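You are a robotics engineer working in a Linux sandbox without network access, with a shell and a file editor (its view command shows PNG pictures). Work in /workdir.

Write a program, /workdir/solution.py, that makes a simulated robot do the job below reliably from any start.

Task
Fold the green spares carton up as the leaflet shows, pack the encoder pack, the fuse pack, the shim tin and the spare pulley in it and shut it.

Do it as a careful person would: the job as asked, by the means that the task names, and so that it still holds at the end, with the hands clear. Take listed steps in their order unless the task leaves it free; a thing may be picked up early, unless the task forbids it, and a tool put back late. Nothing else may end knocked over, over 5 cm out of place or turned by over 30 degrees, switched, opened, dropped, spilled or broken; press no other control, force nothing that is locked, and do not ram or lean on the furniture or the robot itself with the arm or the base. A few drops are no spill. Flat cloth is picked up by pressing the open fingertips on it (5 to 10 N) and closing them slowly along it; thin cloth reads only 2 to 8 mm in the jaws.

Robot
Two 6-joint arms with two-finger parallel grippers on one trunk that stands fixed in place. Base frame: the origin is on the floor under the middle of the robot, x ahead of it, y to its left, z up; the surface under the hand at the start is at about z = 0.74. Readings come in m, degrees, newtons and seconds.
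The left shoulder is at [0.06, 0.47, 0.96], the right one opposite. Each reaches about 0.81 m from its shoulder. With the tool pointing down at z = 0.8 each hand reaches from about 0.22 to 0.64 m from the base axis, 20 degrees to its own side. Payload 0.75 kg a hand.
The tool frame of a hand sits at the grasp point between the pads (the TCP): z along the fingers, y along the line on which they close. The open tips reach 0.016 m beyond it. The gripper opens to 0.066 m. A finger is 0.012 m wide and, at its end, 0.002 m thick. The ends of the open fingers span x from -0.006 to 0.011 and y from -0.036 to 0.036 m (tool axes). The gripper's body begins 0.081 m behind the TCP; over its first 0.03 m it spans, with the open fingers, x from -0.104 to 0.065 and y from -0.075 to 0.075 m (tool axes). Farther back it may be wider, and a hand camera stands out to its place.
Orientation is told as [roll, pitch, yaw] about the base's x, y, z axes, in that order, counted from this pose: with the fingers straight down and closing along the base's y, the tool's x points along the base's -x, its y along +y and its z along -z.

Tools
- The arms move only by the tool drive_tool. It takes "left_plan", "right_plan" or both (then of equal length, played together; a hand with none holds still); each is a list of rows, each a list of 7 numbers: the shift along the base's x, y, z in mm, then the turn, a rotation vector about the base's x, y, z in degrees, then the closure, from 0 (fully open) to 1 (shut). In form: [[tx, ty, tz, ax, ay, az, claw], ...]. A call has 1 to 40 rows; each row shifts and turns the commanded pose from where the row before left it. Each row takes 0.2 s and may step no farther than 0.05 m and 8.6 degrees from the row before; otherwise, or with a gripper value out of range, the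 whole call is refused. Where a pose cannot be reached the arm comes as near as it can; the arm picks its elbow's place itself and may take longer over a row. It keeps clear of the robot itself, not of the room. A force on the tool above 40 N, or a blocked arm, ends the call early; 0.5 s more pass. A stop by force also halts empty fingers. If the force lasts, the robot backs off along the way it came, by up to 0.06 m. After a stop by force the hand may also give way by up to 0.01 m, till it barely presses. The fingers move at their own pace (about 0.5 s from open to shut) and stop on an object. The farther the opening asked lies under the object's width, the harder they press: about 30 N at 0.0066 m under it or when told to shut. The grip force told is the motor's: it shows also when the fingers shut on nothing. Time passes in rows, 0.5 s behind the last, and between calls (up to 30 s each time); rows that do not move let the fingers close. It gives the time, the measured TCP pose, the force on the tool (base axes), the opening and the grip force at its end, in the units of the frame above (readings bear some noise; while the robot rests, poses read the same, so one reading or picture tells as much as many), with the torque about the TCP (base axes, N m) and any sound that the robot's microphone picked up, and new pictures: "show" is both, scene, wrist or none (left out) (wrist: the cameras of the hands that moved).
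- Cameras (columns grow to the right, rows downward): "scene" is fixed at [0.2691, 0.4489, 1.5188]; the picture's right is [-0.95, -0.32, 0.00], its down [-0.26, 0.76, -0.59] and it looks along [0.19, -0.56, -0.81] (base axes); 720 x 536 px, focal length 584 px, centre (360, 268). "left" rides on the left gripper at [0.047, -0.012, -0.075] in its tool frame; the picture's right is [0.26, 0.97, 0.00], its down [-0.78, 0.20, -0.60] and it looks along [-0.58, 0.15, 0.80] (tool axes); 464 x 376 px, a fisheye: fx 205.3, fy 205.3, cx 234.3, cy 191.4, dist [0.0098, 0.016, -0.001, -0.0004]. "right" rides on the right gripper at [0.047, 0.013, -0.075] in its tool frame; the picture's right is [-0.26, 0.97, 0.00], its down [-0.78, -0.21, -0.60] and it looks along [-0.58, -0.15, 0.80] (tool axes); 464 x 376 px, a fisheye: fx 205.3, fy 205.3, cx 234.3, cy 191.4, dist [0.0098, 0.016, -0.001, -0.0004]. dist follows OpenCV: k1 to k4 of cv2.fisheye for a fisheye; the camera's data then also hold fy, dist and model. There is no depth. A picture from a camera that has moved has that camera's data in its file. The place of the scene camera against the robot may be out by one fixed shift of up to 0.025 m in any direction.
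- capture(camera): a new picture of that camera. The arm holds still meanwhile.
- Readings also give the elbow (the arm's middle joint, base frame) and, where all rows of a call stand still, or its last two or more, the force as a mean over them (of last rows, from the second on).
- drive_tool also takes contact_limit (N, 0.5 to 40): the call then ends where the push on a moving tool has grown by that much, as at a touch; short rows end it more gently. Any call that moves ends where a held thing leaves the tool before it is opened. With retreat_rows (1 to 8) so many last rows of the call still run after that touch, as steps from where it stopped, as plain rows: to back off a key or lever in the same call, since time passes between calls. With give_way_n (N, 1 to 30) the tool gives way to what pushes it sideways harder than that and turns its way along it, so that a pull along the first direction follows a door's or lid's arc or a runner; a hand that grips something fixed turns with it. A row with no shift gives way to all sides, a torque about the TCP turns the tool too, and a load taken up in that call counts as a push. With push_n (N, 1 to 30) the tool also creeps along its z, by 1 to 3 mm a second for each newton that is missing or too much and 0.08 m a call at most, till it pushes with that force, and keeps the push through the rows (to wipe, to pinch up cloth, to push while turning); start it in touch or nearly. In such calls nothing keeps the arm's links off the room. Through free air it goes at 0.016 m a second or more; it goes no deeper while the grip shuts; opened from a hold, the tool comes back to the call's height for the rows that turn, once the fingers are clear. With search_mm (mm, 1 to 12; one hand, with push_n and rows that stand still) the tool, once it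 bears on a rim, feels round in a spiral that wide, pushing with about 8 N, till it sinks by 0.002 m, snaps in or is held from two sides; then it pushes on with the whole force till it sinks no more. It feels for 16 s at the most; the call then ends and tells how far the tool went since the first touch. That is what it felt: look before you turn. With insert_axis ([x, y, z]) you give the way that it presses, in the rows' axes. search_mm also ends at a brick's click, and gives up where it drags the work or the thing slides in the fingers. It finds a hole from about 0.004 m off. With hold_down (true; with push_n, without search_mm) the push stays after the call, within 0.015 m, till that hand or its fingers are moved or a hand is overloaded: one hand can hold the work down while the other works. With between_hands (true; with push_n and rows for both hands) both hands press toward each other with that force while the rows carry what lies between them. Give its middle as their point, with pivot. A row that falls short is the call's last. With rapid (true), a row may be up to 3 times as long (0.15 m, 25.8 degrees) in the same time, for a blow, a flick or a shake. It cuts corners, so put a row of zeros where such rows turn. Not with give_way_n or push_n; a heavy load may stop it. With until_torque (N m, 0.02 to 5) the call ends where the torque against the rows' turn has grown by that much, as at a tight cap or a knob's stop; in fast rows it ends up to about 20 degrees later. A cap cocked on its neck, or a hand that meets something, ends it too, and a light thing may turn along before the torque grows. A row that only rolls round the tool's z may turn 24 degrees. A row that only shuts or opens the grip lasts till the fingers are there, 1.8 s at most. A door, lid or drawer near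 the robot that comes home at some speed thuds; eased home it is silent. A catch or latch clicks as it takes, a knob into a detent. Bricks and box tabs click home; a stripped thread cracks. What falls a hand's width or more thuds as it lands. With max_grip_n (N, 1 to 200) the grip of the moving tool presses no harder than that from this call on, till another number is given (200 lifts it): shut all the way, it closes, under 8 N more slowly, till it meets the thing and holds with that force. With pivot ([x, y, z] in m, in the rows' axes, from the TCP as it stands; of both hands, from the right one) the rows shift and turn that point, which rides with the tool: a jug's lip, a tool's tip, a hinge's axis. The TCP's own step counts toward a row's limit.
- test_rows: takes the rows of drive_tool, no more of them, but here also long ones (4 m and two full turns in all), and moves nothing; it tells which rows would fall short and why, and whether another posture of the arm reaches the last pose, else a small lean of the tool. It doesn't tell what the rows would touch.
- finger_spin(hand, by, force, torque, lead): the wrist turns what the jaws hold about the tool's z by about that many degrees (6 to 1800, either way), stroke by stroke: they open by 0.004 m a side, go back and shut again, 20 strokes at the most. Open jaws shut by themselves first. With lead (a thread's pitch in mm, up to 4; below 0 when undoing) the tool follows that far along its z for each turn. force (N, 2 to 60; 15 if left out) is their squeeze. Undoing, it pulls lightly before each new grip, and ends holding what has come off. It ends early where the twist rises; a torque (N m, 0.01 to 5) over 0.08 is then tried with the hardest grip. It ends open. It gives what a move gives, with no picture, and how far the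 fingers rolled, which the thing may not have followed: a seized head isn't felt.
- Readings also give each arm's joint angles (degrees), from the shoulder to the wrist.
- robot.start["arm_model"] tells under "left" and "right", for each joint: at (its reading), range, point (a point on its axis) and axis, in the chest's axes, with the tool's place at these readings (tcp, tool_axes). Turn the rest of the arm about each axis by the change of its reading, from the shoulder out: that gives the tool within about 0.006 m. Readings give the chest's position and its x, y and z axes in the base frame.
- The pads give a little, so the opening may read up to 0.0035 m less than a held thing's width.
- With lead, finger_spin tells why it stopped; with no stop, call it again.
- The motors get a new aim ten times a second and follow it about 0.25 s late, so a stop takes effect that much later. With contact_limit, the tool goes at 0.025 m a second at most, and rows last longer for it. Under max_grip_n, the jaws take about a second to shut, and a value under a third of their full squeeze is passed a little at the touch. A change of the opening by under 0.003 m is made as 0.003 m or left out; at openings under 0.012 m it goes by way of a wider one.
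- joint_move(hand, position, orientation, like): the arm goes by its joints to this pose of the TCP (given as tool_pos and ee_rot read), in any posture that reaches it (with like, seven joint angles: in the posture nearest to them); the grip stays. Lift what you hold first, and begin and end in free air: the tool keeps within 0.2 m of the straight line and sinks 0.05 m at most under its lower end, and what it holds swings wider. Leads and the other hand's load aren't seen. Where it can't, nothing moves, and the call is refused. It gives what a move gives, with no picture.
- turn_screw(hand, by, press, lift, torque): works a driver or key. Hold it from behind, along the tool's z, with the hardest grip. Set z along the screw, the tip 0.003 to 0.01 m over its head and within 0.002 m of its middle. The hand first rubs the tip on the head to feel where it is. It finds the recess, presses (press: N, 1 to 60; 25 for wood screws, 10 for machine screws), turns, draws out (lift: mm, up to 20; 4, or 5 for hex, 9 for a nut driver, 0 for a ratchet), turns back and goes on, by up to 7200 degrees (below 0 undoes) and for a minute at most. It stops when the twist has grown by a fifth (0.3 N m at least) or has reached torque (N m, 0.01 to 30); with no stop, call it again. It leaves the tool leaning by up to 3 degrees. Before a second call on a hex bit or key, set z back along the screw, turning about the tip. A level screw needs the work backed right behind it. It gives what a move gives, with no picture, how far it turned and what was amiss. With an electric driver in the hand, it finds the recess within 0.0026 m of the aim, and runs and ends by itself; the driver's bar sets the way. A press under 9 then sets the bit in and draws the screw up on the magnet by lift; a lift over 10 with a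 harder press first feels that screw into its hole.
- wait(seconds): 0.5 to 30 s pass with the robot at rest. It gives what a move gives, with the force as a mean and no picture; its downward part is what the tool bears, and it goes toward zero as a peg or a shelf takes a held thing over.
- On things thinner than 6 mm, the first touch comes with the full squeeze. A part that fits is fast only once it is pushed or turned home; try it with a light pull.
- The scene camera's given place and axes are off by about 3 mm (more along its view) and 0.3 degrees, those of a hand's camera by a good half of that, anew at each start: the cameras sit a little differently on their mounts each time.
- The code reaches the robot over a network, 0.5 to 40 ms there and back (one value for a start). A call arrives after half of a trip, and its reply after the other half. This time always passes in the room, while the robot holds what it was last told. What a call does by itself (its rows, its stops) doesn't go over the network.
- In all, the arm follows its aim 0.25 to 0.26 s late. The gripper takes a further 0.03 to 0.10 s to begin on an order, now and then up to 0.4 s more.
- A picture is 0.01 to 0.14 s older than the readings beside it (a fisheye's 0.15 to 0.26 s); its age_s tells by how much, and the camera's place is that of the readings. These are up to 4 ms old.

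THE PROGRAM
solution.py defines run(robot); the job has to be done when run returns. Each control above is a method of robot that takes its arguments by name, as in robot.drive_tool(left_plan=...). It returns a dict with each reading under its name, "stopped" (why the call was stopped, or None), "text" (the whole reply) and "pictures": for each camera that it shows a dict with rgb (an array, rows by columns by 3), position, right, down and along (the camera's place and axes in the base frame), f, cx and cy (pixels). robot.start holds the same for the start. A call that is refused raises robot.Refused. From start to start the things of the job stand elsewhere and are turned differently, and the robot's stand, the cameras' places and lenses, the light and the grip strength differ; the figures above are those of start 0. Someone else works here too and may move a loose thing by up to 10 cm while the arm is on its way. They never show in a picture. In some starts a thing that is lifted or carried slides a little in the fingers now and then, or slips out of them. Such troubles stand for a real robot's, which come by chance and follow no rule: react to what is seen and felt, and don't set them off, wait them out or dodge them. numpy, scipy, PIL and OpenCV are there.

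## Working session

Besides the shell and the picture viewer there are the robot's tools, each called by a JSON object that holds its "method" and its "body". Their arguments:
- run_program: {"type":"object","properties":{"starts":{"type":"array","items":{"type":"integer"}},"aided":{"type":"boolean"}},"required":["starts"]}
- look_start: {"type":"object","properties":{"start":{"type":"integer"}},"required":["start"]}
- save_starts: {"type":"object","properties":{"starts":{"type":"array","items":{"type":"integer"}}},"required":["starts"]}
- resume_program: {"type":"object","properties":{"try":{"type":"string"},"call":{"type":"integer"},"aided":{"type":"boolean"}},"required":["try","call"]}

Start 0 reads:
t: 0.0
left_tool_pos: [0.3224, 0.1447, 1.0284]
left_ee_rot: [0.7, 0.5, -0.1]
left_force: [0.8, -0.7, 0.6]
left_moment: [0.03, 0.03, -0.03]
left_width: 0.066
left_gripper_force: 0.0
left_joint angles: [51.1, 12.1, 0.0, 80.3, 0.0, 88.5, 50.9]
left_elbow: [0.136, 0.3763, 1.2409]
right_tool_pos: [0.4005, -0.1142, 0.9653]
right_ee_rot: [-0.7, 0.6, 0.3]
right_force: [0.9, -1.3, -0.3]
right_moment: [-0.04, 0.0, 0.04]
right_width: 0.066
right_gripper_force: 0.1
right_joint angles: [46.3, 28.9, 0.0, 66.6, 0.0, 85.5, 45.9]
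right_elbow: [0.1959, -0.3281, 1.194]
chest position: [-0.0001, -0.0001, 0.96]
chest axes: [[1.0, 0.0004, 0.0], [-0.0004, 1.0, 0.0], [0.0, 0.0, 1.0]]
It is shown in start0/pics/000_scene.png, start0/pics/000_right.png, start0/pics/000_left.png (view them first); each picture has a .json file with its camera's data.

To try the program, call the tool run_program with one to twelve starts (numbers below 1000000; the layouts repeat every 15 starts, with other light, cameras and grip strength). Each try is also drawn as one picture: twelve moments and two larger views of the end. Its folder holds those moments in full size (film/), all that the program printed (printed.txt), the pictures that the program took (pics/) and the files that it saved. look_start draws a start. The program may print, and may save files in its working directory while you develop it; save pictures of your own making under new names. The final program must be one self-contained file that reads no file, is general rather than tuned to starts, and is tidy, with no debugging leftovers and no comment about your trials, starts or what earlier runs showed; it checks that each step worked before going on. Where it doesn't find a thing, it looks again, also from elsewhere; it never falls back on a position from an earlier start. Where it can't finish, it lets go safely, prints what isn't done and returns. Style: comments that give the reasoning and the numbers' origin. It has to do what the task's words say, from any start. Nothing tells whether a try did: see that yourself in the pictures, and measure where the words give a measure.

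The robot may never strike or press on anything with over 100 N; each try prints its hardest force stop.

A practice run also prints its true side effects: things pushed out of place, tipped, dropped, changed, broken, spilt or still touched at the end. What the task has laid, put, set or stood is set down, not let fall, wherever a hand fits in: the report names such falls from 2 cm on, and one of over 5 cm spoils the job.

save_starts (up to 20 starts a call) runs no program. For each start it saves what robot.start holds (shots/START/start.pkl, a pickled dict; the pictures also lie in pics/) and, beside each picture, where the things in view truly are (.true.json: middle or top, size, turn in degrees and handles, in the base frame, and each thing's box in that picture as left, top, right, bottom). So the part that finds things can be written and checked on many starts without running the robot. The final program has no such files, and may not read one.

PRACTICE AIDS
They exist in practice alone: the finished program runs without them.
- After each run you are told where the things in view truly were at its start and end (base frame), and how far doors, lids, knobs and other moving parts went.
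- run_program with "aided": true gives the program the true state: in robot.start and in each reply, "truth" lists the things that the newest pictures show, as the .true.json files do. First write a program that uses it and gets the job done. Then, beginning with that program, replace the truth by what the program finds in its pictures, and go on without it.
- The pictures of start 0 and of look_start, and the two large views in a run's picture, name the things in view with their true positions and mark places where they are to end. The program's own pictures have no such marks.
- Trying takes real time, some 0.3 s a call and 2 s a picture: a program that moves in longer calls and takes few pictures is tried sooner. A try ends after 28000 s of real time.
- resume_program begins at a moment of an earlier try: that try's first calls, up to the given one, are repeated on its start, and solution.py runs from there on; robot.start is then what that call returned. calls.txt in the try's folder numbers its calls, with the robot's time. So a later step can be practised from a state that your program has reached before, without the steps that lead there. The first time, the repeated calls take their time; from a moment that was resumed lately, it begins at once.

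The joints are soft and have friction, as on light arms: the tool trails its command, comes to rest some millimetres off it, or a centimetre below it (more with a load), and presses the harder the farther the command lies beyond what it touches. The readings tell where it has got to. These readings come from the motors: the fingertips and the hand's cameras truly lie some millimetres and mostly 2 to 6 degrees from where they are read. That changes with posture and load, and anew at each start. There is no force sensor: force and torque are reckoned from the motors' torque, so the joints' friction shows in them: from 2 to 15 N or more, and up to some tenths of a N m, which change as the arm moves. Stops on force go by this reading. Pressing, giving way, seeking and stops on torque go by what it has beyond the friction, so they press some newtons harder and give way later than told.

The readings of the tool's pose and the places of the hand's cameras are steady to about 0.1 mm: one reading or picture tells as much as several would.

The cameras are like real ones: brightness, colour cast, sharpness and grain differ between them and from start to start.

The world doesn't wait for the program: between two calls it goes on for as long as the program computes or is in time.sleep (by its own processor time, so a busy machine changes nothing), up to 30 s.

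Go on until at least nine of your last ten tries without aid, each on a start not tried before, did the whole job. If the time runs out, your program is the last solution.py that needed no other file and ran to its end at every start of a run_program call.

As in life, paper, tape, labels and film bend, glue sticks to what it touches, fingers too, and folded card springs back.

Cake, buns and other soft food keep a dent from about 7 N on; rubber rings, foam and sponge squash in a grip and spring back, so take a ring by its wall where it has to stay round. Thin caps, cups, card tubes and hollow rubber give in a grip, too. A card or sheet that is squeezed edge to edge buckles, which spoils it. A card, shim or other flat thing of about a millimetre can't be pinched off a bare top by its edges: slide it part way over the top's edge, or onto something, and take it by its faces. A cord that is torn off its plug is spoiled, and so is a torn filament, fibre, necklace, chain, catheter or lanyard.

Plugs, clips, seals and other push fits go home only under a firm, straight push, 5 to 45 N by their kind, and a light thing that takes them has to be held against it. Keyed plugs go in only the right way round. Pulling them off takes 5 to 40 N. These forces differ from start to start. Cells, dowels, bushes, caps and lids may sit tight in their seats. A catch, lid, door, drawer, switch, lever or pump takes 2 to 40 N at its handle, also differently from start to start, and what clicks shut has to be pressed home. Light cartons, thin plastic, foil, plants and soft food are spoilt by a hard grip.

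```bash
cd /workdir; ls -laR . | head -50; cat start0/pics/*.json; nproc; free -g; python3 -V
```

```text
.:
total 16
drwxr-xr-x  4 agent agent 4096 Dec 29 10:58 .
drwxr-xr-x 22 root  root  4096 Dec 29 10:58 ..
drwxr-xr-x  2 agent agent 4096 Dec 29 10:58 pics
drwxr-xr-x  3 agent agent 4096 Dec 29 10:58 start0

./pics:
total 8
drwxr-xr-x 2 agent agent 4096 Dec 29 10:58 .
drwxr-xr-x 4 agent agent 4096 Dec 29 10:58 ..

./start0:
total 12
drwxr-xr-x 3 agent agent 4096 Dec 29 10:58 .
drwxr-xr-x 4 agent agent 4096 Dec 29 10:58 ..
drwxr-xr-x 2 agent agent 4096 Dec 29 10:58 pics

./start0/pics:
total 1088
drwxr-xr-x 2 agent agent   4096 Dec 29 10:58 .
drwxr-xr-x 3 agent agent   4096 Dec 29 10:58 ..
-rw-r--r-- 1 agent agent    271 Jan  1  1970 000_left.json
-rw-r--r-- 1 agent agent 287765 Jan  1  1970 000_left.png
-rw-r--r-- 1 agent agent    274 Jan  1  1970 000_right.json
-rw-r--r-- 1 agent agent 262124 Jan  1  1970 000_right.png
-rw-r--r-- 1 agent agent    198 Jan  1  1970 000_scene.json
-rw-r--r-- 1 agent agent 540304 Jan  1  1970 000_scene.png
{"position": [0.2757, 0.132, 1.1043], "right": [-0.2523, 0.9676, 0.014], "down": [0.7815, 0.1952, 0.5925], "along": [0.5705, 0.1605, -0.8055], "f": 205.3, "cx": 234.3, "cy": 191.4, "fy": 205.3, "dist": [0.0098, 0.016, -0.001, -0.0004], "model": "fisheye", "age_s": 0.205}{"position": [0.3546, -0.1011, 1.0417], "right": [0.2521, 0.9676, -0.0148], "down": [0.7828, -0.1948, 0.591], "along": [0.569, -0.1605, -0.8065], "f": 205.3, "cx": 234.3, "cy": 191.4, "fy": 205.3, "dist": [0.0098, 0.016, -0.001, -0.0004], "model": "fisheye", "age_s": 0.199}{"position": [0.2691, 0.4489, 1.5188], "right": [-0.9464, -0.3229, 0.0], "down": [-0.2603, 0.7628, -0.5919], "along": [0.1912, -0.5602, -0.806], "f": 584.0, "cx": 360.0, "cy": 268.0, "age_s": 0.086}2
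               total        used        free      shared  buff/cache   available
Mem:               3           0           3           0           0           3
Swap:              0           0           0
Python 3.13.15
```

View /workdir/start0/pics/000_scene.png

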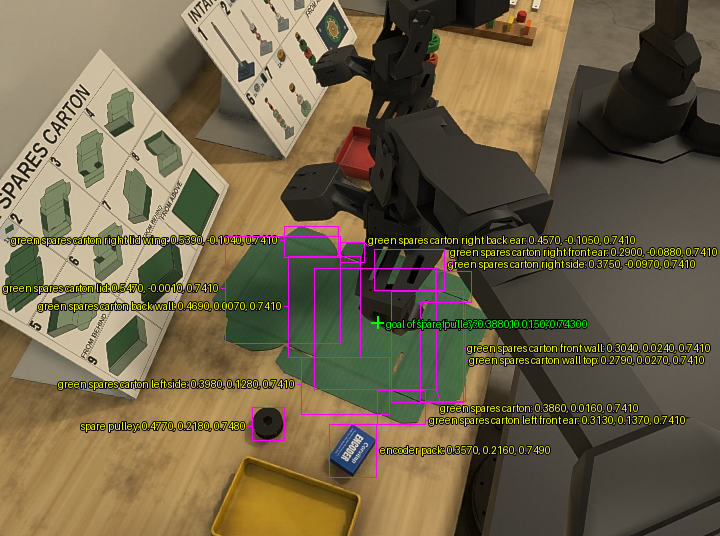

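View /workdir/start0/pics/000_right.png

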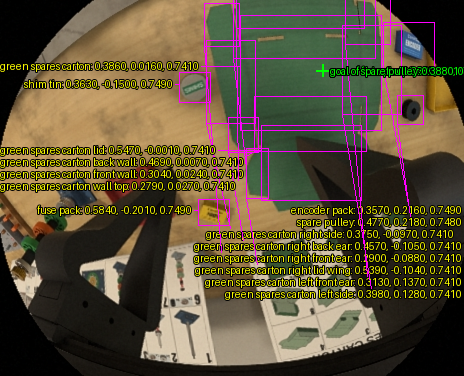

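View /workdir/start0/pics/000_left.png

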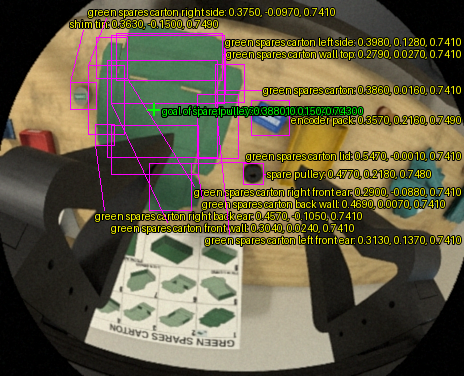

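{"method": "save_starts", "body": {"starts": [0,1,2,3,4,5,6,7,8,9,10,11,12,13,14]}}

```text
shots/0: start.pkl, pics/000_scene.true.json, pics/000_right.true.json, pics/000_left.true.json
shots/1: start.pkl, pics/000_scene.true.json, pics/000_right.true.json, pics/000_left.true.json
shots/2: start.pkl, pics/000_scene.true.json, pics/000_right.true.json, pics/000_left.true.json
shots/3: start.pkl, pics/000_scene.true.json, pics/000_right.true.json, pics/000_left.true.json
shots/4: start.pkl, pics/000_scene.true.json, pics/000_right.true.json, pics/000_left.true.json
shots/5: start.pkl, pics/000_scene.true.json, pics/000_right.true.json, pics/000_left.true.json
shots/6: start.pkl, pics/000_scene.true.json, pics/000_right.true.json, pics/000_left.true.json
shots/7: start.pkl, pics/000_scene.true.json, pics/000_right.true.json, pics/000_left.true.json
shots/8: start.pkl, pics/000_scene.true.json, pics/000_right.true.json, pics/000_left.true.json
shots/9: start.pkl, pics/000_scene.true.json, pics/000_right.true.json, pics/000_left.true.json
shots/10: start.pkl, pics/000_scene.true.json, pics/000_right.true.json, pics/000_left.true.json
shots/11: start.pkl, pics/000_scene.true.json, pics/000_right.true.json, pics/000_left.true.json
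shots/12: start.pkl, pics/000_scene.true.json, pics/000_right.true.json, pics/000_left.true.json
shots/13: start.pkl, pics/000_scene.true.json, pics/000_right.true.json, pics/000_left.true.json
shots/14: start.pkl, pics/000_scene.true.json, pics/000_right.true.json, pics/000_left.true.json
```

```bash
cd /workdir; ls -R shots/0; cat shots/0/pics/000_scene.true.json; echo; cat shots/0/pics/000_left.true.json; python3 -c "
import pickle
d=pickle.load(open('shots/0/start.pkl','rb'))
for k,v in d.items():
    if k=='pictures':
        for c,p in v.items(): print(c,{a:(b if a!='rgb' else b.shape) for a,b in p.items()})
    else: print(k,':',v)
"
```

```text
shots/0:
pics
start.pkl

shots/0/pics:
000_left.json
000_left.png
000_left.true.json
000_right.json
000_right.png
000_right.true.json
000_scene.json
000_scene.png
000_scene.true.json
{"time_s": 0.0, "things": [{"name": "green spares carton", "centre": [0.386, 0.016, 0.741], "size": [0.183, 0.123, 0.003], "yaw": -96.0, "tilt": 0, "foot_top_z": [0.74, 0.743], "box": [314, 268, 436, 389]}, {"name": "encoder pack", "centre": [0.357, 0.216, 0.749], "size": [0.054, 0.038, 0.018], "yaw": 75.0, "tilt": 0, "foot_top_z": [0.74, 0.758], "box": [329, 424, 376, 477]}, {"name": "green spares carton inside", "top": [0.388, 0.015, 0.743], "size": [0.156, 0.086], "yaw": -96.0}, {"name": "fuse pack", "centre": [0.584, -0.201, 0.749], "size": [0.05, 0.034, 0.018], "yaw": 51.0, "tilt": 0, "foot_top_z": [0.74, 0.758]}, {"name": "shim tin", "centre": [0.363, -0.15, 0.749], "size": [0.04, 0.04, 0.018], "yaw": -88.0, "tilt": 0, "foot_top_z": [0.74, 0.758]}, {"name": "spare pulley", "centre": [0.477, 0.218, 0.748], "size": [0.039, 0.039, 0.017], "yaw": 172.0, "tilt": 0, "foot_top_z": [0.74, 0.757], "box": [252, 407, 284, 440]}, {"name": "green spares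 carton right side", "centre": [0.375, -0.097, 0.741], "moves": "turns", "axis": [-0.99, 0.1, 0.0], "pivot": [0.377, -0.075, 0.741], "now": 0.0, "shut_open": [90.0, 0.0], "box": [374, 249, 444, 290]}, {"name": "green spares carton right back ear", "centre": [0.457, -0.105, 0.741], "handles": [[0.475, -0.103, 0.741]], "moves": "turns", "axis": [-0.1, -0.99, 0.0], "pivot": [0.432, -0.104, 0.741], "now": 0.0, "shut_open": [90.0, 0.0], "box": [340, 242, 364, 262]}, {"name": "green spares carton right front ear", "centre": [0.29, -0.088, 0.741], "handles": [[0.269, -0.081, 0.741]], "moves": "turns", "axis": [0.1, 0.99, 0.0], "pivot": [0.317, -0.091, 0.741], "now": -0.0, "shut_open": [90.0, 0.0], "box": [435, 271, 471, 302]}, {"name": "green spares carton back wall", "centre": [0.469, 0.007, 0.741], "moves": "turns", "axis": [-0.1, -0.99, 0.0], "pivot": [0.448, 0.009, 0.741], "now": -0.0, "shut_open": [90.0, 0.0], "box": [288, 256, 360, 357]}, {"name": "green spares carton right lid wing", "centre": [0.539, -0.104, 0.741], "handles": [[0.547, -0.116, 0.741]], "moves": "turns", "axis": [-0.99, 0.1, 0.0], "pivot": [0.538, -0.088, 0.741], "now": 0.0, "shut_open": [90.0, 0.0], "box": [284, 226, 338, 257]}, {"name": "green spares carton front wall", "centre": [0.304, 0.024, 0.741], "moves": "turns", "axis": [0.1, 0.99, 0.0], "pivot": [0.325, 0.022, 0.741], "now": -0.0, "shut_open": [90.0, 0.0], "box": [391, 291, 463, 402]}, {"name": "green spares carton left front ear", "centre": [0.313, 0.137, 0.741], "handles": [[0.292, 0.13, 0.741]], "moves": "turns", "axis": [0.1, 0.99, 0.0], "pivot": [0.341, 0.135, 0.741], "now": -0.0, "shut_open": [90.0, 0.0], "box": [377, 390, 425, 424]}, {"name": "green spares carton wall top", "centre": [0.279, 0.027, 0.741], "moves": "turns", "axis": [0.1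, 0.99, 0.0], "pivot": [0.282, 0.027, 0.741], "now": -0.0, "shut_open": [90.0, 0.0], "box": [420, 302, 465, 401]}, {"name": "green spares carton lid", "centre": [0.547, -0.001, 0.741], "moves": "turns", "axis": [-0.1, -0.99, 0.0], "pivot": [0.49, 0.005, 0.741], "now": -0.0, "shut_open": [90.0, 0.0], "box": [225, 236, 340, 343]}, {"name": "green spares carton left side", "centre": [0.398, 0.128, 0.741], "moves": "turns", "axis": [0.99, -0.1, 0.0], "pivot": [0.396, 0.107, 0.741], "now": 0.0, "shut_open": [90.0, 0.0], "box": [301, 357, 389, 414]}]}
{"time_s": 0.0, "things": [{"name": "green spares carton", "centre": [0.386, 0.016, 0.741], "size": [0.183, 0.123, 0.003], "yaw": -96.0, "tilt": 0, "foot_top_z": [0.74, 0.743], "box": [107, 60, 217, 157]}, {"name": "encoder pack", "centre": [0.357, 0.216, 0.749], "size": [0.054, 0.038, 0.018], "yaw": 75.0, "tilt": 0, "foot_top_z": [0.74, 0.758], "box": [251, 100, 289, 135]}, {"name": "green spares carton inside", "top": [0.388, 0.015, 0.743], "size": [0.156, 0.086], "yaw": -96.0}, {"name": "fuse pack", "centre": [0.584, -0.201, 0.749], "size": [0.05, 0.034, 0.018], "yaw": 51.0, "tilt": 0, "foot_top_z": [0.74, 0.758]}, {"name": "shim tin", "centre": [0.363, -0.15, 0.749], "size": [0.04, 0.04, 0.018], "yaw": -88.0, "tilt": 0, "foot_top_z": [0.74, 0.758], "box": [70, 82, 96, 109]}, {"name": "spare pulley", "centre": [0.477, 0.218, 0.748], "size": [0.039, 0.039, 0.017], "yaw": 172.0, "tilt": 0, "foot_top_z": [0.74, 0.757], "box": [243, 163, 263, 184]}, {"name": "green spares carton right side", "centre": [0.375, -0.097, 0.741], "moves": "turns", "axis": [-0.99, 0.1, 0.0], "pivot": [0.377, -0.075, 0.741], "now": 0.0, "shut_open": [90.0, 0.0], "box": [88, 65, 124, 134]}, {"name": "green spares carton right back ear", "centre": [0.457,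 -0.105, 0.741], "handles": [[0.475, -0.103, 0.741]], "moves": "turns", "axis": [-0.1, -0.99, 0.0], "pivot": [0.432, -0.104, 0.741], "now": 0.0, "shut_open": [90.0, 0.0], "box": [95, 124, 114, 145]}, {"name": "green spares carton right front ear", "centre": [0.29, -0.088, 0.741], "handles": [[0.269, -0.081, 0.741]], "moves": "turns", "axis": [0.1, 0.99, 0.0], "pivot": [0.317, -0.091, 0.741], "now": -0.0, "shut_open": [90.0, 0.0], "box": [96, 37, 127, 78]}, {"name": "green spares carton back wall", "centre": [0.469, 0.007, 0.741], "moves": "turns", "axis": [-0.1, -0.99, 0.0], "pivot": [0.448, 0.009, 0.741], "now": -0.0, "shut_open": [90.0, 0.0], "box": [111, 125, 198, 174]}, {"name": "green spares carton right lid wing", "centre": [0.539, -0.104, 0.741], "handles": [[0.547, -0.116, 0.741]], "moves": "turns", "axis": [-0.99, 0.1, 0.0], "pivot": [0.538, -0.088, 0.741], "now": 0.0, "shut_open": [90.0, 0.0]}, {"name": "green spares carton front wall", "centre": [0.304, 0.024, 0.741], "moves": "turns", "axis": [0.1, 0.99, 0.0], "pivot": [0.325, 0.022, 0.741], "now": -0.0, "shut_open": [90.0, 0.0], "box": [111, 35, 224, 103]}, {"name": "green spares carton left front ear", "centre": [0.313, 0.137, 0.741], "handles": [[0.292, 0.13, 0.741]], "moves": "turns", "axis": [0.1, 0.99, 0.0], "pivot": [0.341, 0.135, 0.741], "now": -0.0, "shut_open": [90.0, 0.0], "box": [215, 64, 244, 102]}, {"name": "green spares carton wall top", "centre": [0.279, 0.027, 0.741], "moves": "turns", "axis": [0.1, 0.99, 0.0], "pivot": [0.282, 0.027, 0.741], "now": -0.0, "shut_open": [90.0, 0.0], "box": [116, 33, 222, 80]}, {"name": "green spares carton lid", "centre": [0.547, -0.001, 0.741], "moves": "turns", "axis": [-0.1, -0.99, 0.0], "pivot": [0.49, 0.005, 0.741], "now": -0.0, "shut_open": [90.0, 0.0], "box":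 [149, 163, 191, 210]}, {"name": "green spares carton left side", "centre": [0.398, 0.128, 0.741], "moves": "turns", "axis": [0.99, -0.1, 0.0], "pivot": [0.396, 0.107, 0.741], "now": 0.0, "shut_open": [90.0, 0.0], "box": [197, 94, 238, 158]}]}stopped : None
text : t: 0.0
left_tool_pos: [0.3224, 0.1447, 1.0284]
left_ee_rot: [0.7, 0.5, -0.1]
left_force: [0.8, -0.7, 0.6]
left_moment: [0.03, 0.03, -0.03]
left_width: 0.066
left_gripper_force: 0.0
left_joint angles: [51.1, 12.1, 0.0, 80.3, 0.0, 88.5, 50.9]
left_elbow: [0.136, 0.3763, 1.2409]
right_tool_pos: [0.4005, -0.1142, 0.9653]
right_ee_rot: [-0.7, 0.6, 0.3]
right_force: [0.9, -1.3, -0.3]
right_moment: [-0.04, 0.0, 0.04]
right_width: 0.066
right_gripper_force: 0.1
right_joint angles: [46.3, 28.9, 0.0, 66.6, 0.0, 85.5, 45.9]
right_elbow: [0.1959, -0.3281, 1.194]
chest position: [-0.0001, -0.0001, 0.96]
chest axes: [[1.0, 0.0004, 0.0], [-0.0004, 1.0, 0.0], [0.0, 0.0, 1.0]]
t : 0.0
left_tool_pos : [0.3224, 0.1447, 1.0284]
left_ee_rot : [0.7, 0.5, -0.1]
left_force : [0.8, -0.7, 0.6]
left_moment : [0.03, 0.03, -0.03]
left_width : 0.066
left_gripper_force : 0.0
left_joint angles : [51.1, 12.1, 0.0, 80.3, 0.0, 88.5, 50.9]
left_elbow : [0.136, 0.3763, 1.2409]
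right_tool_pos : [0.4005, -0.1142, 0.9653]
right_ee_rot : [-0.7, 0.6, 0.3]
right_force : [0.9, -1.3, -0.3]
right_moment : [-0.04, 0.0, 0.04]
right_width : 0.066
right_gripper_force : 0.1
right_joint angles : [46.3, 28.9, 0.0, 66.6, 0.0, 85.5, 45.9]
right_elbow : [0.1959, -0.3281, 1.194]
chest position : [-0.0001, -0.0001, 0.96]
chest axes : [[1.0, 0.0004, 0.0], [-0.0004, 1.0, 0.0], [0.0, 0.0, 1.0]]
scene {'position': array([0.2691, 0.4489, 1.5188]), 'right': array([-0.9464, -0.3229,  0.    ]), 'down': array([-0.2603,  0.7628, -0.5919]), 'along': array([ 0.1912, -0.5602, -0.806 ]), 'f': 584.0, 'cx': 360.0, 'cy': 268.0, 'age_s': 0.086, 'rgb': (536, 720, 3)}
right {'position': array([ 0.3546, -0.1011,  1.0417]), 'right': array([ 0.2521,  0.9676, -0.0148]), 'down': array([ 0.7828, -0.1948,  0.591 ]), 'along': array([ 0.569 , -0.1605, -0.8065]), 'f': 205.3, 'cx': 234.3, 'cy': 191.4, 'fy': 205.3, 'dist': array([ 0.0098,  0.016 , -0.001 , -0.0004]), 'model': 'fisheye', 'age_s': 0.199, 'rgb': (376, 464, 3)}
left {'position': array([0.2757, 0.132 , 1.1043]), 'right': array([-0.2523,  0.9676,  0.014 ]), 'down': array([0.7815, 0.1952, 0.5925]), 'along': array([ 0.5705,  0.1605, -0.8055]), 'f': 205.3, 'cx': 234.3, 'cy': 191.4, 'fy': 205.3, 'dist': array([ 0.0098,  0.016 , -0.001 , -0.0004]), 'model': 'fisheye', 'age_s': 0.205, 'rgb': (376, 464, 3)}
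arm_model : {'left': {'at': [51.13, 12.14, 0.01, 80.27, -0.03, 88.49, 50.91], 'range': [[-175.0, 175.0], [-104.0, 70.0], [0.0, 0.0], [2.0, 178.0], [-175.0, 175.0], [-105.0, 126.0], [-175.0, 175.0]], 'point': [[0.06, 0.47, -0.048], [0.06, 0.47, 0.0], [0.06, 0.47, 0.0], [0.1361, 0.3756, 0.2808], [0.2615, 0.22, 0.2724], [0.3242, 0.1422, 0.2682], [0.3232, 0.1435, 0.1634]], 'axis': [[0.0, 0.0, -1.0], [0.7785, 0.6276, 0.0], [0.0, 0.0, 0.0], [0.7785, 0.6276, 0.0], [-0.6271, 0.7778, 0.042], [0.7785, 0.6276, 0.0005], [0.0095, -0.0125, 0.9999]], 'slides': [False, False, False, False, False, False, False], 'tcp': [0.3224, 0.1447, 0.0684], 'tool_axes': [[-1.0, 0.003, 0.0087], [0.0031, 0.9999, 0.0125], [-0.0087, 0.0125, -0.9999]]}, 'right': {'at': [46.26, 28.9, 0.0, 66.61, -0.02, 85.48, 45.95], 'range': [[-175.0, 175.0], [-104.0, 70.0], [0.0, 0.0], [2.0, 178.0], [-175.0, 175.0], [-105.0, 126.0], [-175.0, 175.0]], 'point': [[0.06, -0.47, -0.0481], [0.06, -0.47, 0.0], [0.06, -0.47, 0.0], [0.1963, -0.3276, 0.2339], [0.3339, -0.1838, 0.2147], [0.4027, -0.1119, 0.2051], [0.4015, -0.1132, 0.1004]], 'axis': [[0.0, 0.0, 1.0], [-0.7225, 0.6914, 0.0], [0.0, 0.0, 0.0], [-0.7225, 0.6914, 0.0], [0.6882, 0.7191, -0.0959], [-0.7225, 0.6914, -0.0004], [-0.0116, -0.0127, -0.9999]], 'slides': [False, False, False, False, False, False, False], 'tcp': [0.4005, -0.1144, 0.0054], 'tool_axes': [[-0.9999, -0.0046, 0.0109], [-0.0048, 0.9999, -0.0127], [-0.0108, -0.0127, -0.9999]]}}
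```

```bash
cd /workdir; pip list 2>/dev/null | head -50
```

```text
(no output)
```

```bash
cd /workdir; python3 -c "
import numpy, scipy, cv2, PIL; print(numpy.__version__, scipy.__version__, cv2.__version__, PIL.__version__)
import importlib
for m in ['matplotlib','mujoco','sklearn','skimage','numba']:
    try: importlib.import_module(m); print(m,'ok')
    except Exception as e: print(m,'no')
"
python3 - <<'E'
import pickle, json, cv2, numpy as np
ims=[]
for s in range(15):
    d=pickle.load(open(f'shots/{s}/start.pkl','rb'))
    im=d['pictures']['scene']['rgb'].copy()
    im=cv2.resize(im,(540,402))
    cv2.putText(im,str(s),(5,25),0,0.9,(255,0,0),2)
    ims.append(im)
    T={}
    for c in ['scene','left','right']:
        for t in json.load(open(f'shots/{s}/pics/000_{c}.true.json'))['things']: T[t['name']]=t
    print('--',s, d['pictures']['scene']['position'], d['pictures']['scene']['f'], d['left_tool_pos'], d['right_tool_pos'])
    for n,t in T.items():
        if 'moves' not in t: print('  ',n,t.get('centre',t.get('top')),t['size'],t['yaw'])
ims.append(np.zeros_like(ims[0]))
for k in range(2):
    rows=[np.hstack(ims[k*8+r*3:k*8+r*3+3] if r<2 else ims[k*8+6:k*8+8]+[ims[-1]]) for r in range(3)]
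    cv2.imwrite(f'/tmp/m{k}.png',np.vstack(rows)[:,:,::-1])
E
```

```text
2.3.5 1.16.1 4.12.0 12.3.0
matplotlib no
mujoco ok
sklearn no
skimage no
numba no
-- 0 [0.2691 0.4489 1.5188] 584.0 [0.3224, 0.1447, 1.0284] [0.4005, -0.1142, 0.9653]
   green spares carton [0.386, 0.016, 0.741] [0.183, 0.123, 0.003] -96.0
   encoder pack [0.357, 0.216, 0.749] [0.054, 0.038, 0.018] 75.0
   green spares carton inside [0.388, 0.015, 0.743] [0.156, 0.086] -96.0
   fuse pack [0.584, -0.201, 0.749] [0.05, 0.034, 0.018] 51.0
   shim tin [0.363, -0.15, 0.749] [0.04, 0.04, 0.018] -88.0
   spare pulley [0.477, 0.218, 0.748] [0.039, 0.039, 0.017] 172.0
-- 1 [0.2428 0.8062 1.3385] 695.2 [0.3644, 0.2028, 1.0153] [0.3449, -0.0712, 0.9734]
   green spares carton [0.362, 0.058, 0.741] [0.183, 0.123, 0.003] -95.0
   encoder pack [0.614, 0.195, 0.749] [0.054, 0.038, 0.018] 67.0
   green spares carton inside [0.363, 0.057, 0.743] [0.156, 0.086] -95.0
   fuse pack [0.483, -0.164, 0.749] [0.05, 0.034, 0.018] -27.0
   shim tin [0.281, -0.13, 0.749] [0.04, 0.04, 0.018] 125.0
   spare pulley [0.265, 0.32, 0.748] [0.039, 0.039, 0.017] 142.0
-- 2 [-0.062  -0.3523  1.6492] 670.0 [0.331, 0.1229, 1.0166] [0.4094, -0.2797, 0.9669]
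   green spares carton [0.37, -0.052, 0.741] [0.183, 0.123, 0.003] -86.0
   encoder pack [0.397, 0.135, 0.749] [0.054, 0.038, 0.018] 176.0
   green spares carton inside [0.372, -0.052, 0.743] [0.156, 0.086] -86.0
   fuse pack [0.46, -0.243, 0.749] [0.05, 0.034, 0.018] -32.0
   shim tin [0.376, -0.342, 0.749] [0.04, 0.04, 0.018] 111.0
   spare pulley [0.28, 0.263, 0.748] [0.039, 0.039, 0.017] -37.0
   scrap tray [0.505, -0.37, 0.754] [0.11, 0.11, 0.028] -90.0
   roller bearing [0.455, -0.53, 0.937] [0.032, 0.032, 0.009] -90.0
   roller spacer [0.455, -0.53, 0.882] [0.021, 0.021, 0.025] -90.0
   green wheel [0.455, -0.53, 0.901] [0.051, 0.051, 0.013] -90.0
   orange wheel [0.455, -0.53, 0.863] [0.051, 0.051, 0.013] -90.0
-- 3 [-0.4343 -0.9473  1.7698] 736.3 [0.3243, 0.1401, 1.0121] [0.3889, -0.148, 0.945]
   green spares carton [0.353, 0.015, 0.741] [0.183, 0.123, 0.003] -92.0
   encoder pack [0.292, 0.222, 0.749] [0.054, 0.038, 0.018] 142.0
   green spares carton inside [0.355, 0.015, 0.743] [0.156, 0.086] -92.0
   fuse pack [0.49, -0.204, 0.749] [0.05, 0.034, 0.018] 100.0
   shim tin [0.343, -0.16, 0.749] [0.04, 0.04, 0.018] -18.0
   spare pulley [0.528, 0.197, 0.748] [0.039, 0.039, 0.017] -132.0
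   scrap tray [0.505, -0.32, 0.754] [0.11, 0.11, 0.028] -90.0
-- 4 [ 0.2381 -0.5761  1.474 ] 670.6 [0.4139, 0.2517, 1.0161] [0.3471, -0.0584, 1.0199]
   green spares carton [0.369, 0.091, 0.741] [0.183, 0.123, 0.003] -120.0
   encoder pack [0.635, 0.189, 0.749] [0.054, 0.038, 0.018] -83.0
   green spares carton inside [0.37, 0.091, 0.743] [0.156, 0.086] -120.0
   fuse pack [0.323, -0.188, 0.749] [0.05, 0.034, 0.018] 45.0
   shim tin [0.294, -0.06, 0.749] [0.04, 0.04, 0.018] 4.0
   spare pulley [0.293, 0.294, 0.748] [0.039, 0.039, 0.017] -43.0
   yellow tray [0.405, 0.42, 0.752] [0.16, 0.1, 0.025] -180.0
-- 5 [ 0.27   -0.6281  1.3789] 668.9 [0.3653, 0.2022, 1.0037] [0.3292, -0.1253, 1.0442]
   green spares carton [0.387, 0.055, 0.741] [0.183, 0.123, 0.003] -110.0
   encoder pack [0.444, 0.228, 0.749] [0.054, 0.038, 0.018] -24.0
   green spares carton inside [0.389, 0.055, 0.743] [0.156, 0.086] -110.0
   fuse pack [0.524, -0.185, 0.749] [0.05, 0.034, 0.018] 56.0
   shim tin [0.347, -0.206, 0.749] [0.04, 0.04, 0.018] -114.0
   spare pulley [0.584, 0.209, 0.748] [0.039, 0.039, 0.017] -45.0
   yellow tray [0.405, 0.32, 0.752] [0.16, 0.1, 0.025] -180.0
-- 6 [0.2946 0.7398 1.3462] 647.9 [0.3347, 0.2511, 1.0605] [0.2809, -0.0604, 0.9452]
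   green spares carton [0.389, 0.121, 0.741] [0.183, 0.123, 0.003] -88.0
   encoder pack [0.413, 0.32, 0.749] [0.054, 0.038, 0.018] -14.0
   green spares carton inside [0.391, 0.121, 0.743] [0.156, 0.086] -88.0
   fuse pack [0.472, -0.077, 0.749] [0.05, 0.034, 0.018] 106.0
   shim tin [0.308, -0.143, 0.749] [0.04, 0.04, 0.018] 119.0
   spare pulley [0.489, 0.302, 0.748] [0.039, 0.039, 0.017] 88.0
   scrap tray [0.505, -0.22, 0.754] [0.11, 0.11, 0.028] -90.0
-- 7 [0.1517 0.7193 1.4172] 736.3 [0.398, 0.3156, 1.066] [0.3431, -0.0792, 1.0087]
   green spares carton [0.378, 0.119, 0.741] [0.183, 0.123, 0.003] -90.0
   encoder pack [0.292, 0.309, 0.749] [0.054, 0.038, 0.018] -34.0
   green spares carton inside [0.38, 0.119, 0.743] [0.156, 0.086] -90.0
   fuse pack [0.341, -0.165, 0.749] [0.05, 0.034, 0.018] 42.0
   shim tin [0.561, -0.067, 0.749] [0.04, 0.04, 0.018] 93.0
   spare pulley [0.551, 0.32, 0.748] [0.039, 0.039, 0.017] 26.0
   yellow tray [0.405, 0.42, 0.752] [0.16, 0.1, 0.025] -180.0
   scrap tray [0.505, -0.22, 0.754] [0.11, 0.11, 0.028] -90.0
-- 8 [-0.4497 -0.7574  1.8842] 736.3 [0.4525, 0.3415, 1.0299] [0.3439, -0.0778, 1.0192]
   green spares carton [0.36, 0.066, 0.741] [0.183, 0.123, 0.003] -88.0
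   encoder pack [0.38, 0.245, 0.749] [0.054, 0.038, 0.018] -176.0
   green spares carton inside [0.362, 0.067, 0.743] [0.156, 0.086] -88.0
   fuse pack [0.467, -0.102, 0.749] [0.05, 0.034, 0.018] 11.0
   shim tin [0.394, -0.142, 0.749] [0.04, 0.04, 0.018] -22.0
   spare pulley [0.497, 0.239, 0.748] [0.039, 0.039, 0.017] -131.0
   yellow tray [0.405, 0.37, 0.752] [0.16, 0.1, 0.025] -180.0
-- 9 [ 0.0702 -0.3185  1.569 ] 625.0 [0.3223, 0.1425, 1.0586] [0.374, -0.1838, 1.0085]
   green spares carton [0.354, 0.025, 0.741] [0.183, 0.123, 0.003] -86.0
   encoder pack [0.384, 0.191, 0.749] [0.054, 0.038, 0.018] -86.0
   green spares carton inside [0.356, 0.025, 0.743] [0.156, 0.086] -86.0
   fuse pack [0.431, -0.191, 0.749] [0.05, 0.034, 0.018] -102.0
   shim tin [0.293, -0.195, 0.749] [0.04, 0.04, 0.018] -70.0
   spare pulley [0.567, 0.194, 0.748] [0.039, 0.039, 0.017] 90.0
   roller bearing [0.455, -0.48, 0.937] [0.032, 0.032, 0.009] -90.0
   roller spacer [0.455, -0.48, 0.92] [0.021, 0.021, 0.025] -90.0
   scrap tray [0.505, -0.32, 0.754] [0.11, 0.11, 0.028] -90.0
   green wheel [0.455, -0.48, 0.901] [0.051, 0.051, 0.013] -90.0
-- 10 [0.1752 0.641  1.505 ] 620.4 [0.3562, 0.2184, 1.0648] [0.3428, -0.0799, 1.0278]
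   green spares carton [0.355, 0.05, 0.741] [0.183, 0.123, 0.003] -85.0
   encoder pack [0.324, 0.261, 0.749] [0.054, 0.038, 0.018] -90.0
   green spares carton inside [0.357, 0.05, 0.743] [0.156, 0.086] -85.0
   fuse pack [0.27, -0.176, 0.749] [0.05, 0.034, 0.018] 95.0
   shim tin [0.411, -0.112, 0.749] [0.04, 0.04, 0.018] 1.0
   spare pulley [0.477, 0.261, 0.748] [0.039, 0.039, 0.017] -169.0
-- 11 [-0.0131  0.8865  1.6474] 736.3 [0.3782, 0.2332, 1.0161] [0.3405, -0.088, 0.9737]
   green spares carton [0.357, 0.089, 0.741] [0.183, 0.123, 0.003] -98.0
   encoder pack [0.456, 0.271, 0.749] [0.054, 0.038, 0.018] -116.0
   green spares carton inside [0.359, 0.088, 0.743] [0.156, 0.086] -98.0
   fuse pack [0.31, -0.125, 0.749] [0.05, 0.034, 0.018] 5.0
   shim tin [0.336, -0.244, 0.749] [0.04, 0.04, 0.018] 46.0
   spare pulley [0.311, 0.277, 0.748] [0.039, 0.039, 0.017] 69.0
   yellow tray [0.405, 0.37, 0.752] [0.16, 0.1, 0.025] -180.0
-- 12 [ 0.3897 -0.5063  1.4532] 670.5 [0.3427, 0.2392, 1.0708] [0.2877, -0.0106, 1.0052]
   green spares carton [0.402, 0.104, 0.741] [0.183, 0.123, 0.003] -69.0
   encoder pack [0.38, 0.312, 0.749] [0.054, 0.038, 0.018] -115.0
   green spares carton inside [0.404, 0.105, 0.743] [0.156, 0.086] -69.0
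   fuse pack [0.536, -0.042, 0.749] [0.05, 0.034, 0.018] -166.0
   shim tin [0.34, -0.104, 0.749] [0.04, 0.04, 0.018] 12.0
   spare pulley [0.304, 0.338, 0.748] [0.039, 0.039, 0.017] -174.0
-- 13 [0.1854 0.6651 1.3096] 718.6 [0.3259, 0.1351, 1.0013] [0.3337, -0.1139, 1.0459]
   green spares carton [0.401, -0.005, 0.741] [0.183, 0.123, 0.003] -90.0
   encoder pack [0.282, 0.165, 0.749] [0.054, 0.038, 0.018] -58.0
   green spares carton inside [0.403, -0.005, 0.743] [0.156, 0.086] -90.0
   fuse pack [0.343, -0.231, 0.749] [0.05, 0.034, 0.018] -85.0
   shim tin [0.512, -0.162, 0.749] [0.04, 0.04, 0.018] 178.0
   spare pulley [0.508, 0.212, 0.748] [0.039, 0.039, 0.017] -80.0
   yellow tray [0.405, 0.32, 0.752] [0.16, 0.1, 0.025] -180.0
-- 14 [ 0.078  -0.3447  1.5575] 644.2 [0.3847, 0.1606, 0.9669] [0.3738, -0.1852, 1.0026]
   green spares carton [0.374, 0.015, 0.741] [0.183, 0.123, 0.003] -94.0
   encoder pack [0.345, 0.214, 0.749] [0.054, 0.038, 0.018] 73.0
   green spares carton inside [0.376, 0.015, 0.743] [0.156, 0.086] -94.0
   fuse pack [0.414, -0.17, 0.749] [0.05, 0.034, 0.018] -75.0
   shim tin [0.313, -0.155, 0.749] [0.04, 0.04, 0.018] 166.0
   spare pulley [0.634, 0.177, 0.748] [0.039, 0.039, 0.017] 144.0
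   yellow tray [0.405, 0.32, 0.752] [0.16, 0.1, 0.025] -180.0
```

View /tmp/m0.png

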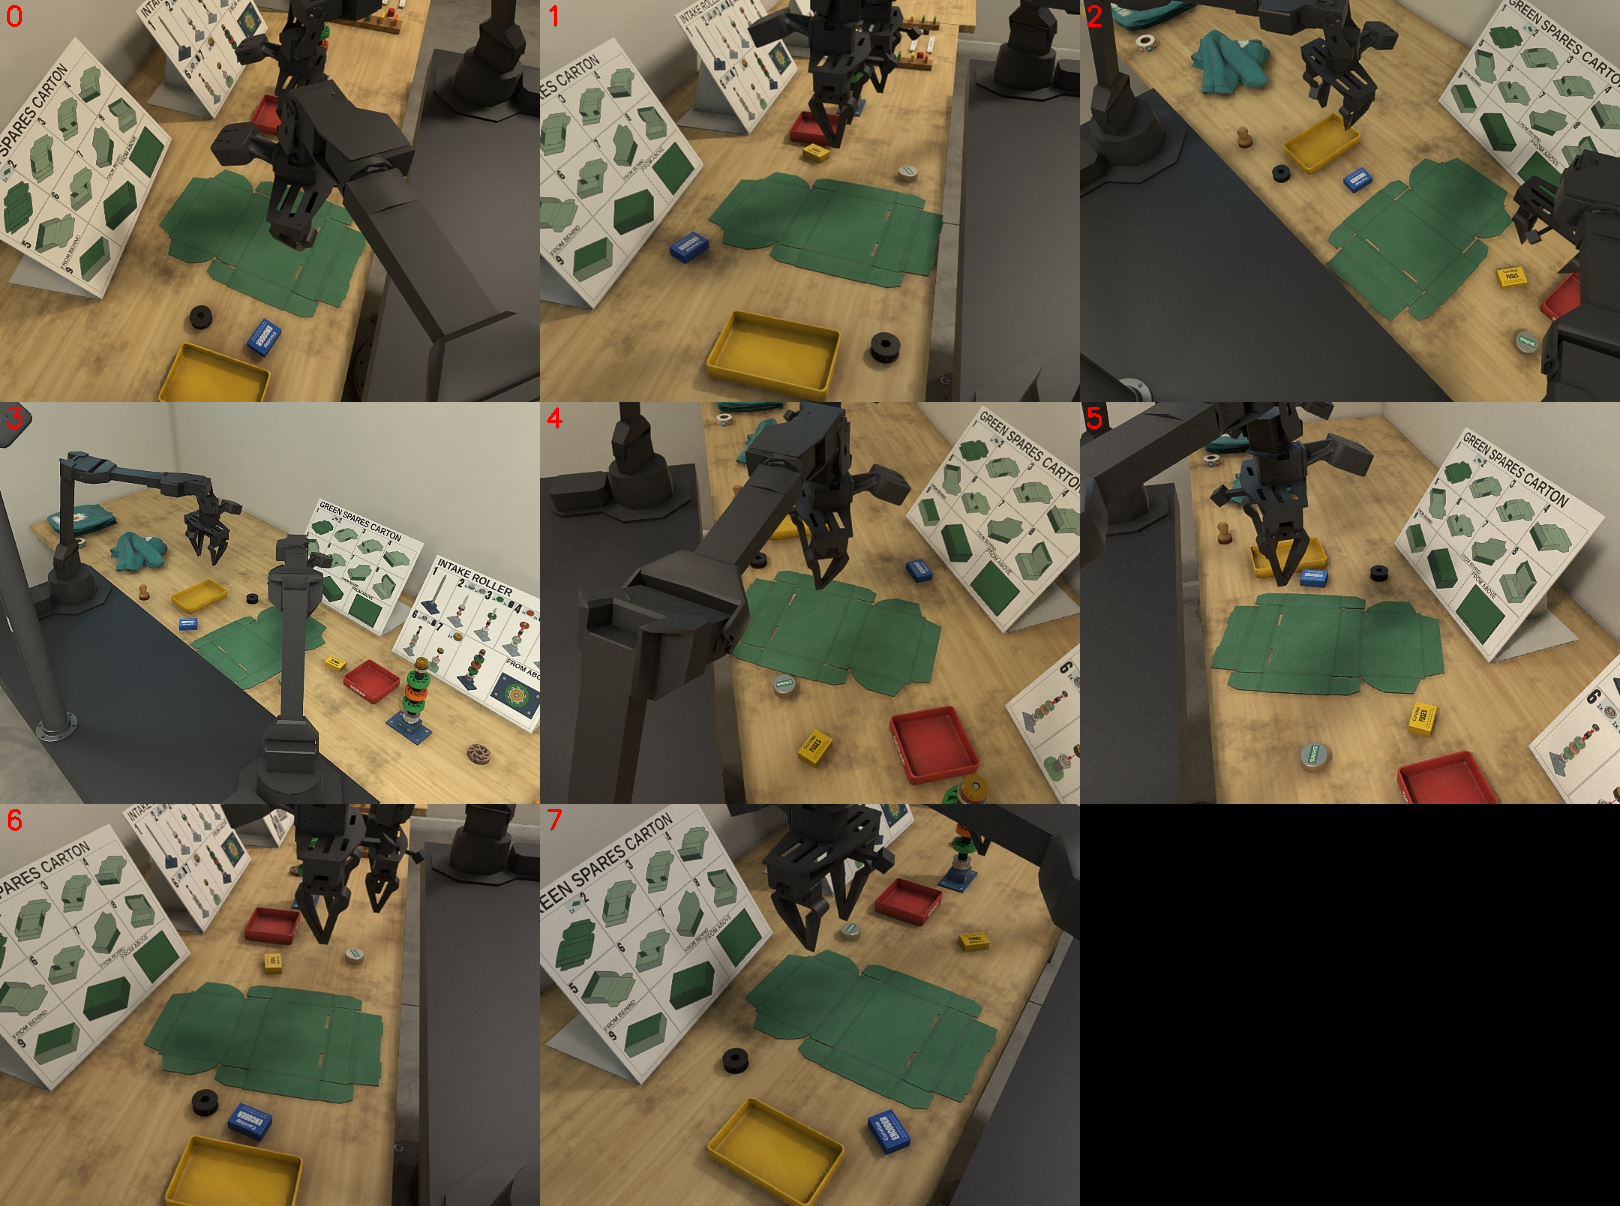

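View /tmp/m1.png

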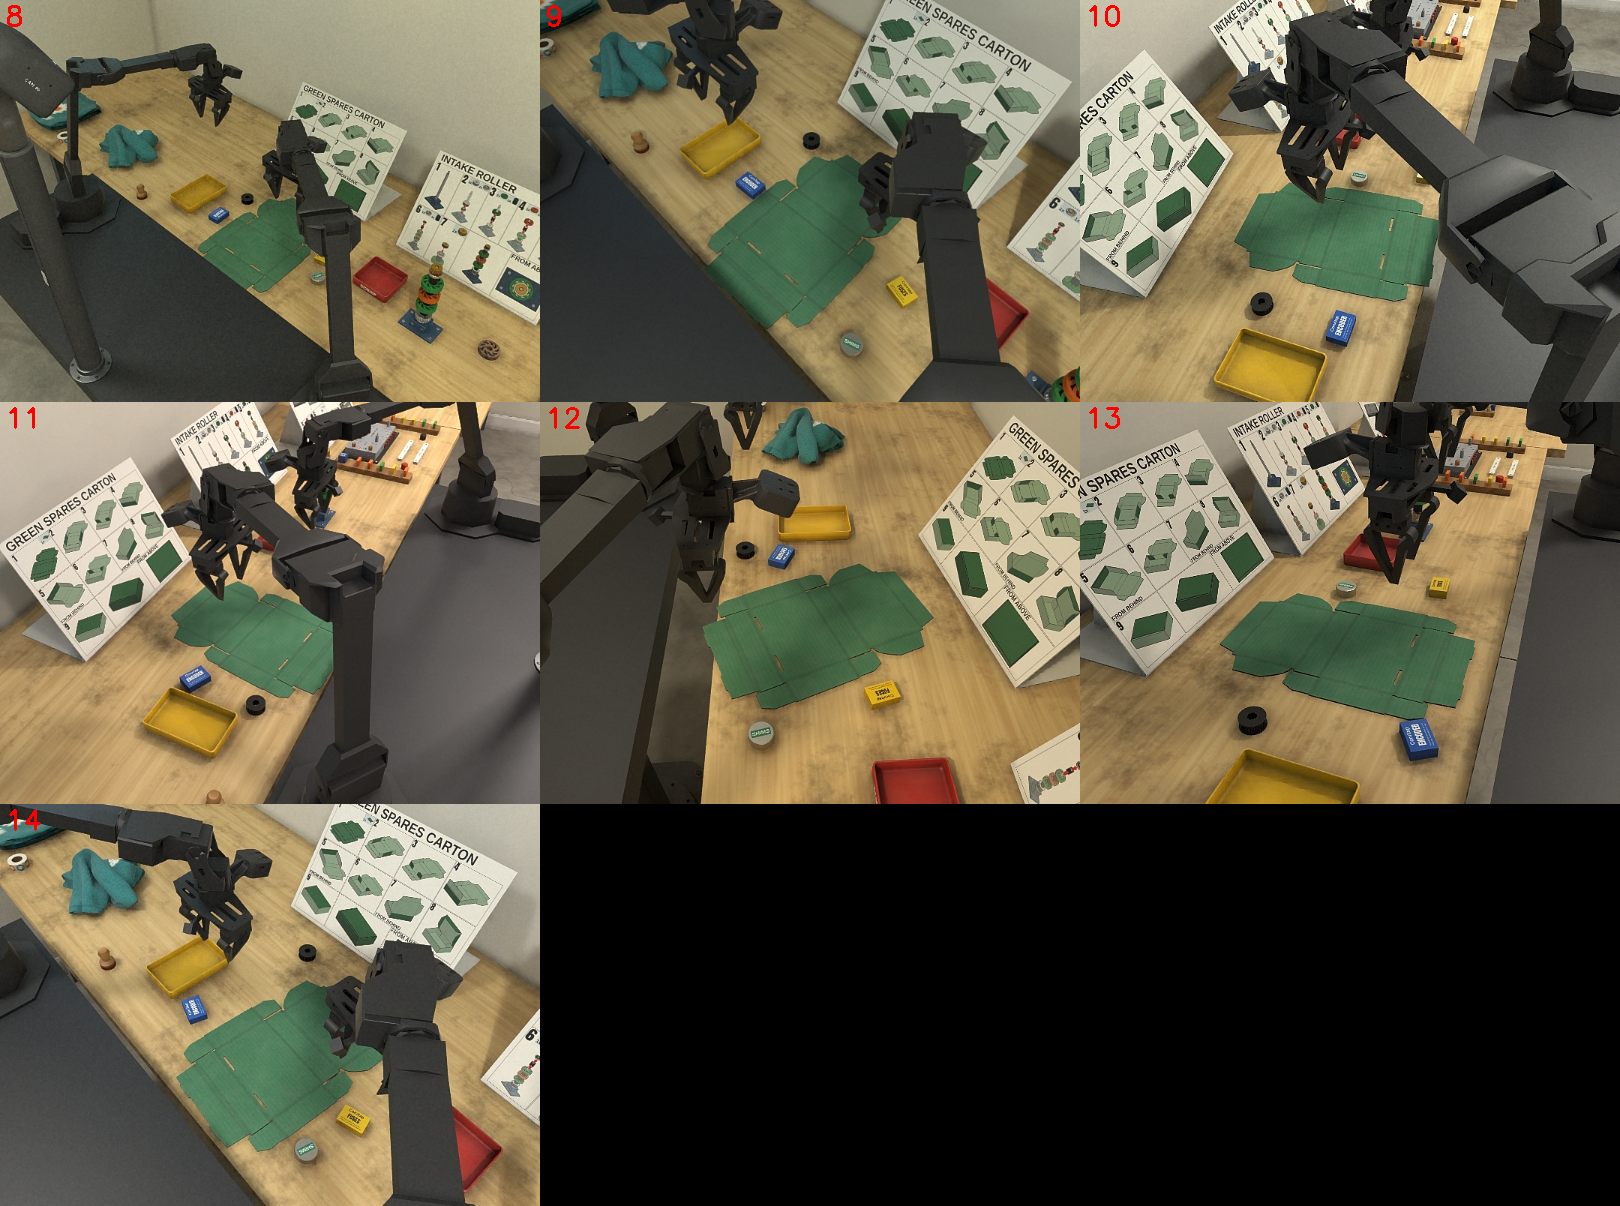

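```bash
cd /workdir; mkdir -p dev; cat > solution.py <<'E'
import numpy as np, pickle
from scipy.spatial.transform import Rotation as Rot
R0=np.diag([-1.,1,-1])
def run(robot):
    s=robot.start
    print(s.keys())
    print(s.get('truth'))
    # look at the leaflet with the left camera
    r=robot.joint_move(hand='right',position=[0.3,-0.3,1.0],orientation=[0,0,0])
    print(r['text'])
    for i,(p,o) in enumerate([([0.62,0.02,0.92],[0,-25,0]),([0.66,0.08,0.93],[0,-25,0]),([0.66,-0.06,0.93],[0,-25,0]),([0.66,0.08,0.87],[0,-25,0]),([0.66,-0.06,0.87],[0,-25,0])]):
        try:
            r=robot.joint_move(hand='left',position=p,orientation=o)
            print(r['text'])
            robot.wait(seconds=0.5)
            r=robot.capture(camera='left')
        except robot.Refused as e: print(e)
    r=robot.capture(camera='scene')
    print(r)
E
python3 - <<'E'
import pickle, cv2, numpy as np
for s,box in [(5,(410,20,720,350)),(14,(380,0,700,240)),(9,(390,0,720,270))]:
    d=pickle.load(open(f'/workdir/shots/{s}/start.pkl','rb'))
    im=d['pictures']['scene']['rgb'][box[1]:box[3],box[0]:box[2]]
    cv2.imwrite(f'/tmp/l{s}.png',cv2.resize(im,None,fx=4,fy=4,interpolation=cv2.INTER_CUBIC)[:,:,::-1])
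E
```

```text
(no output)
```

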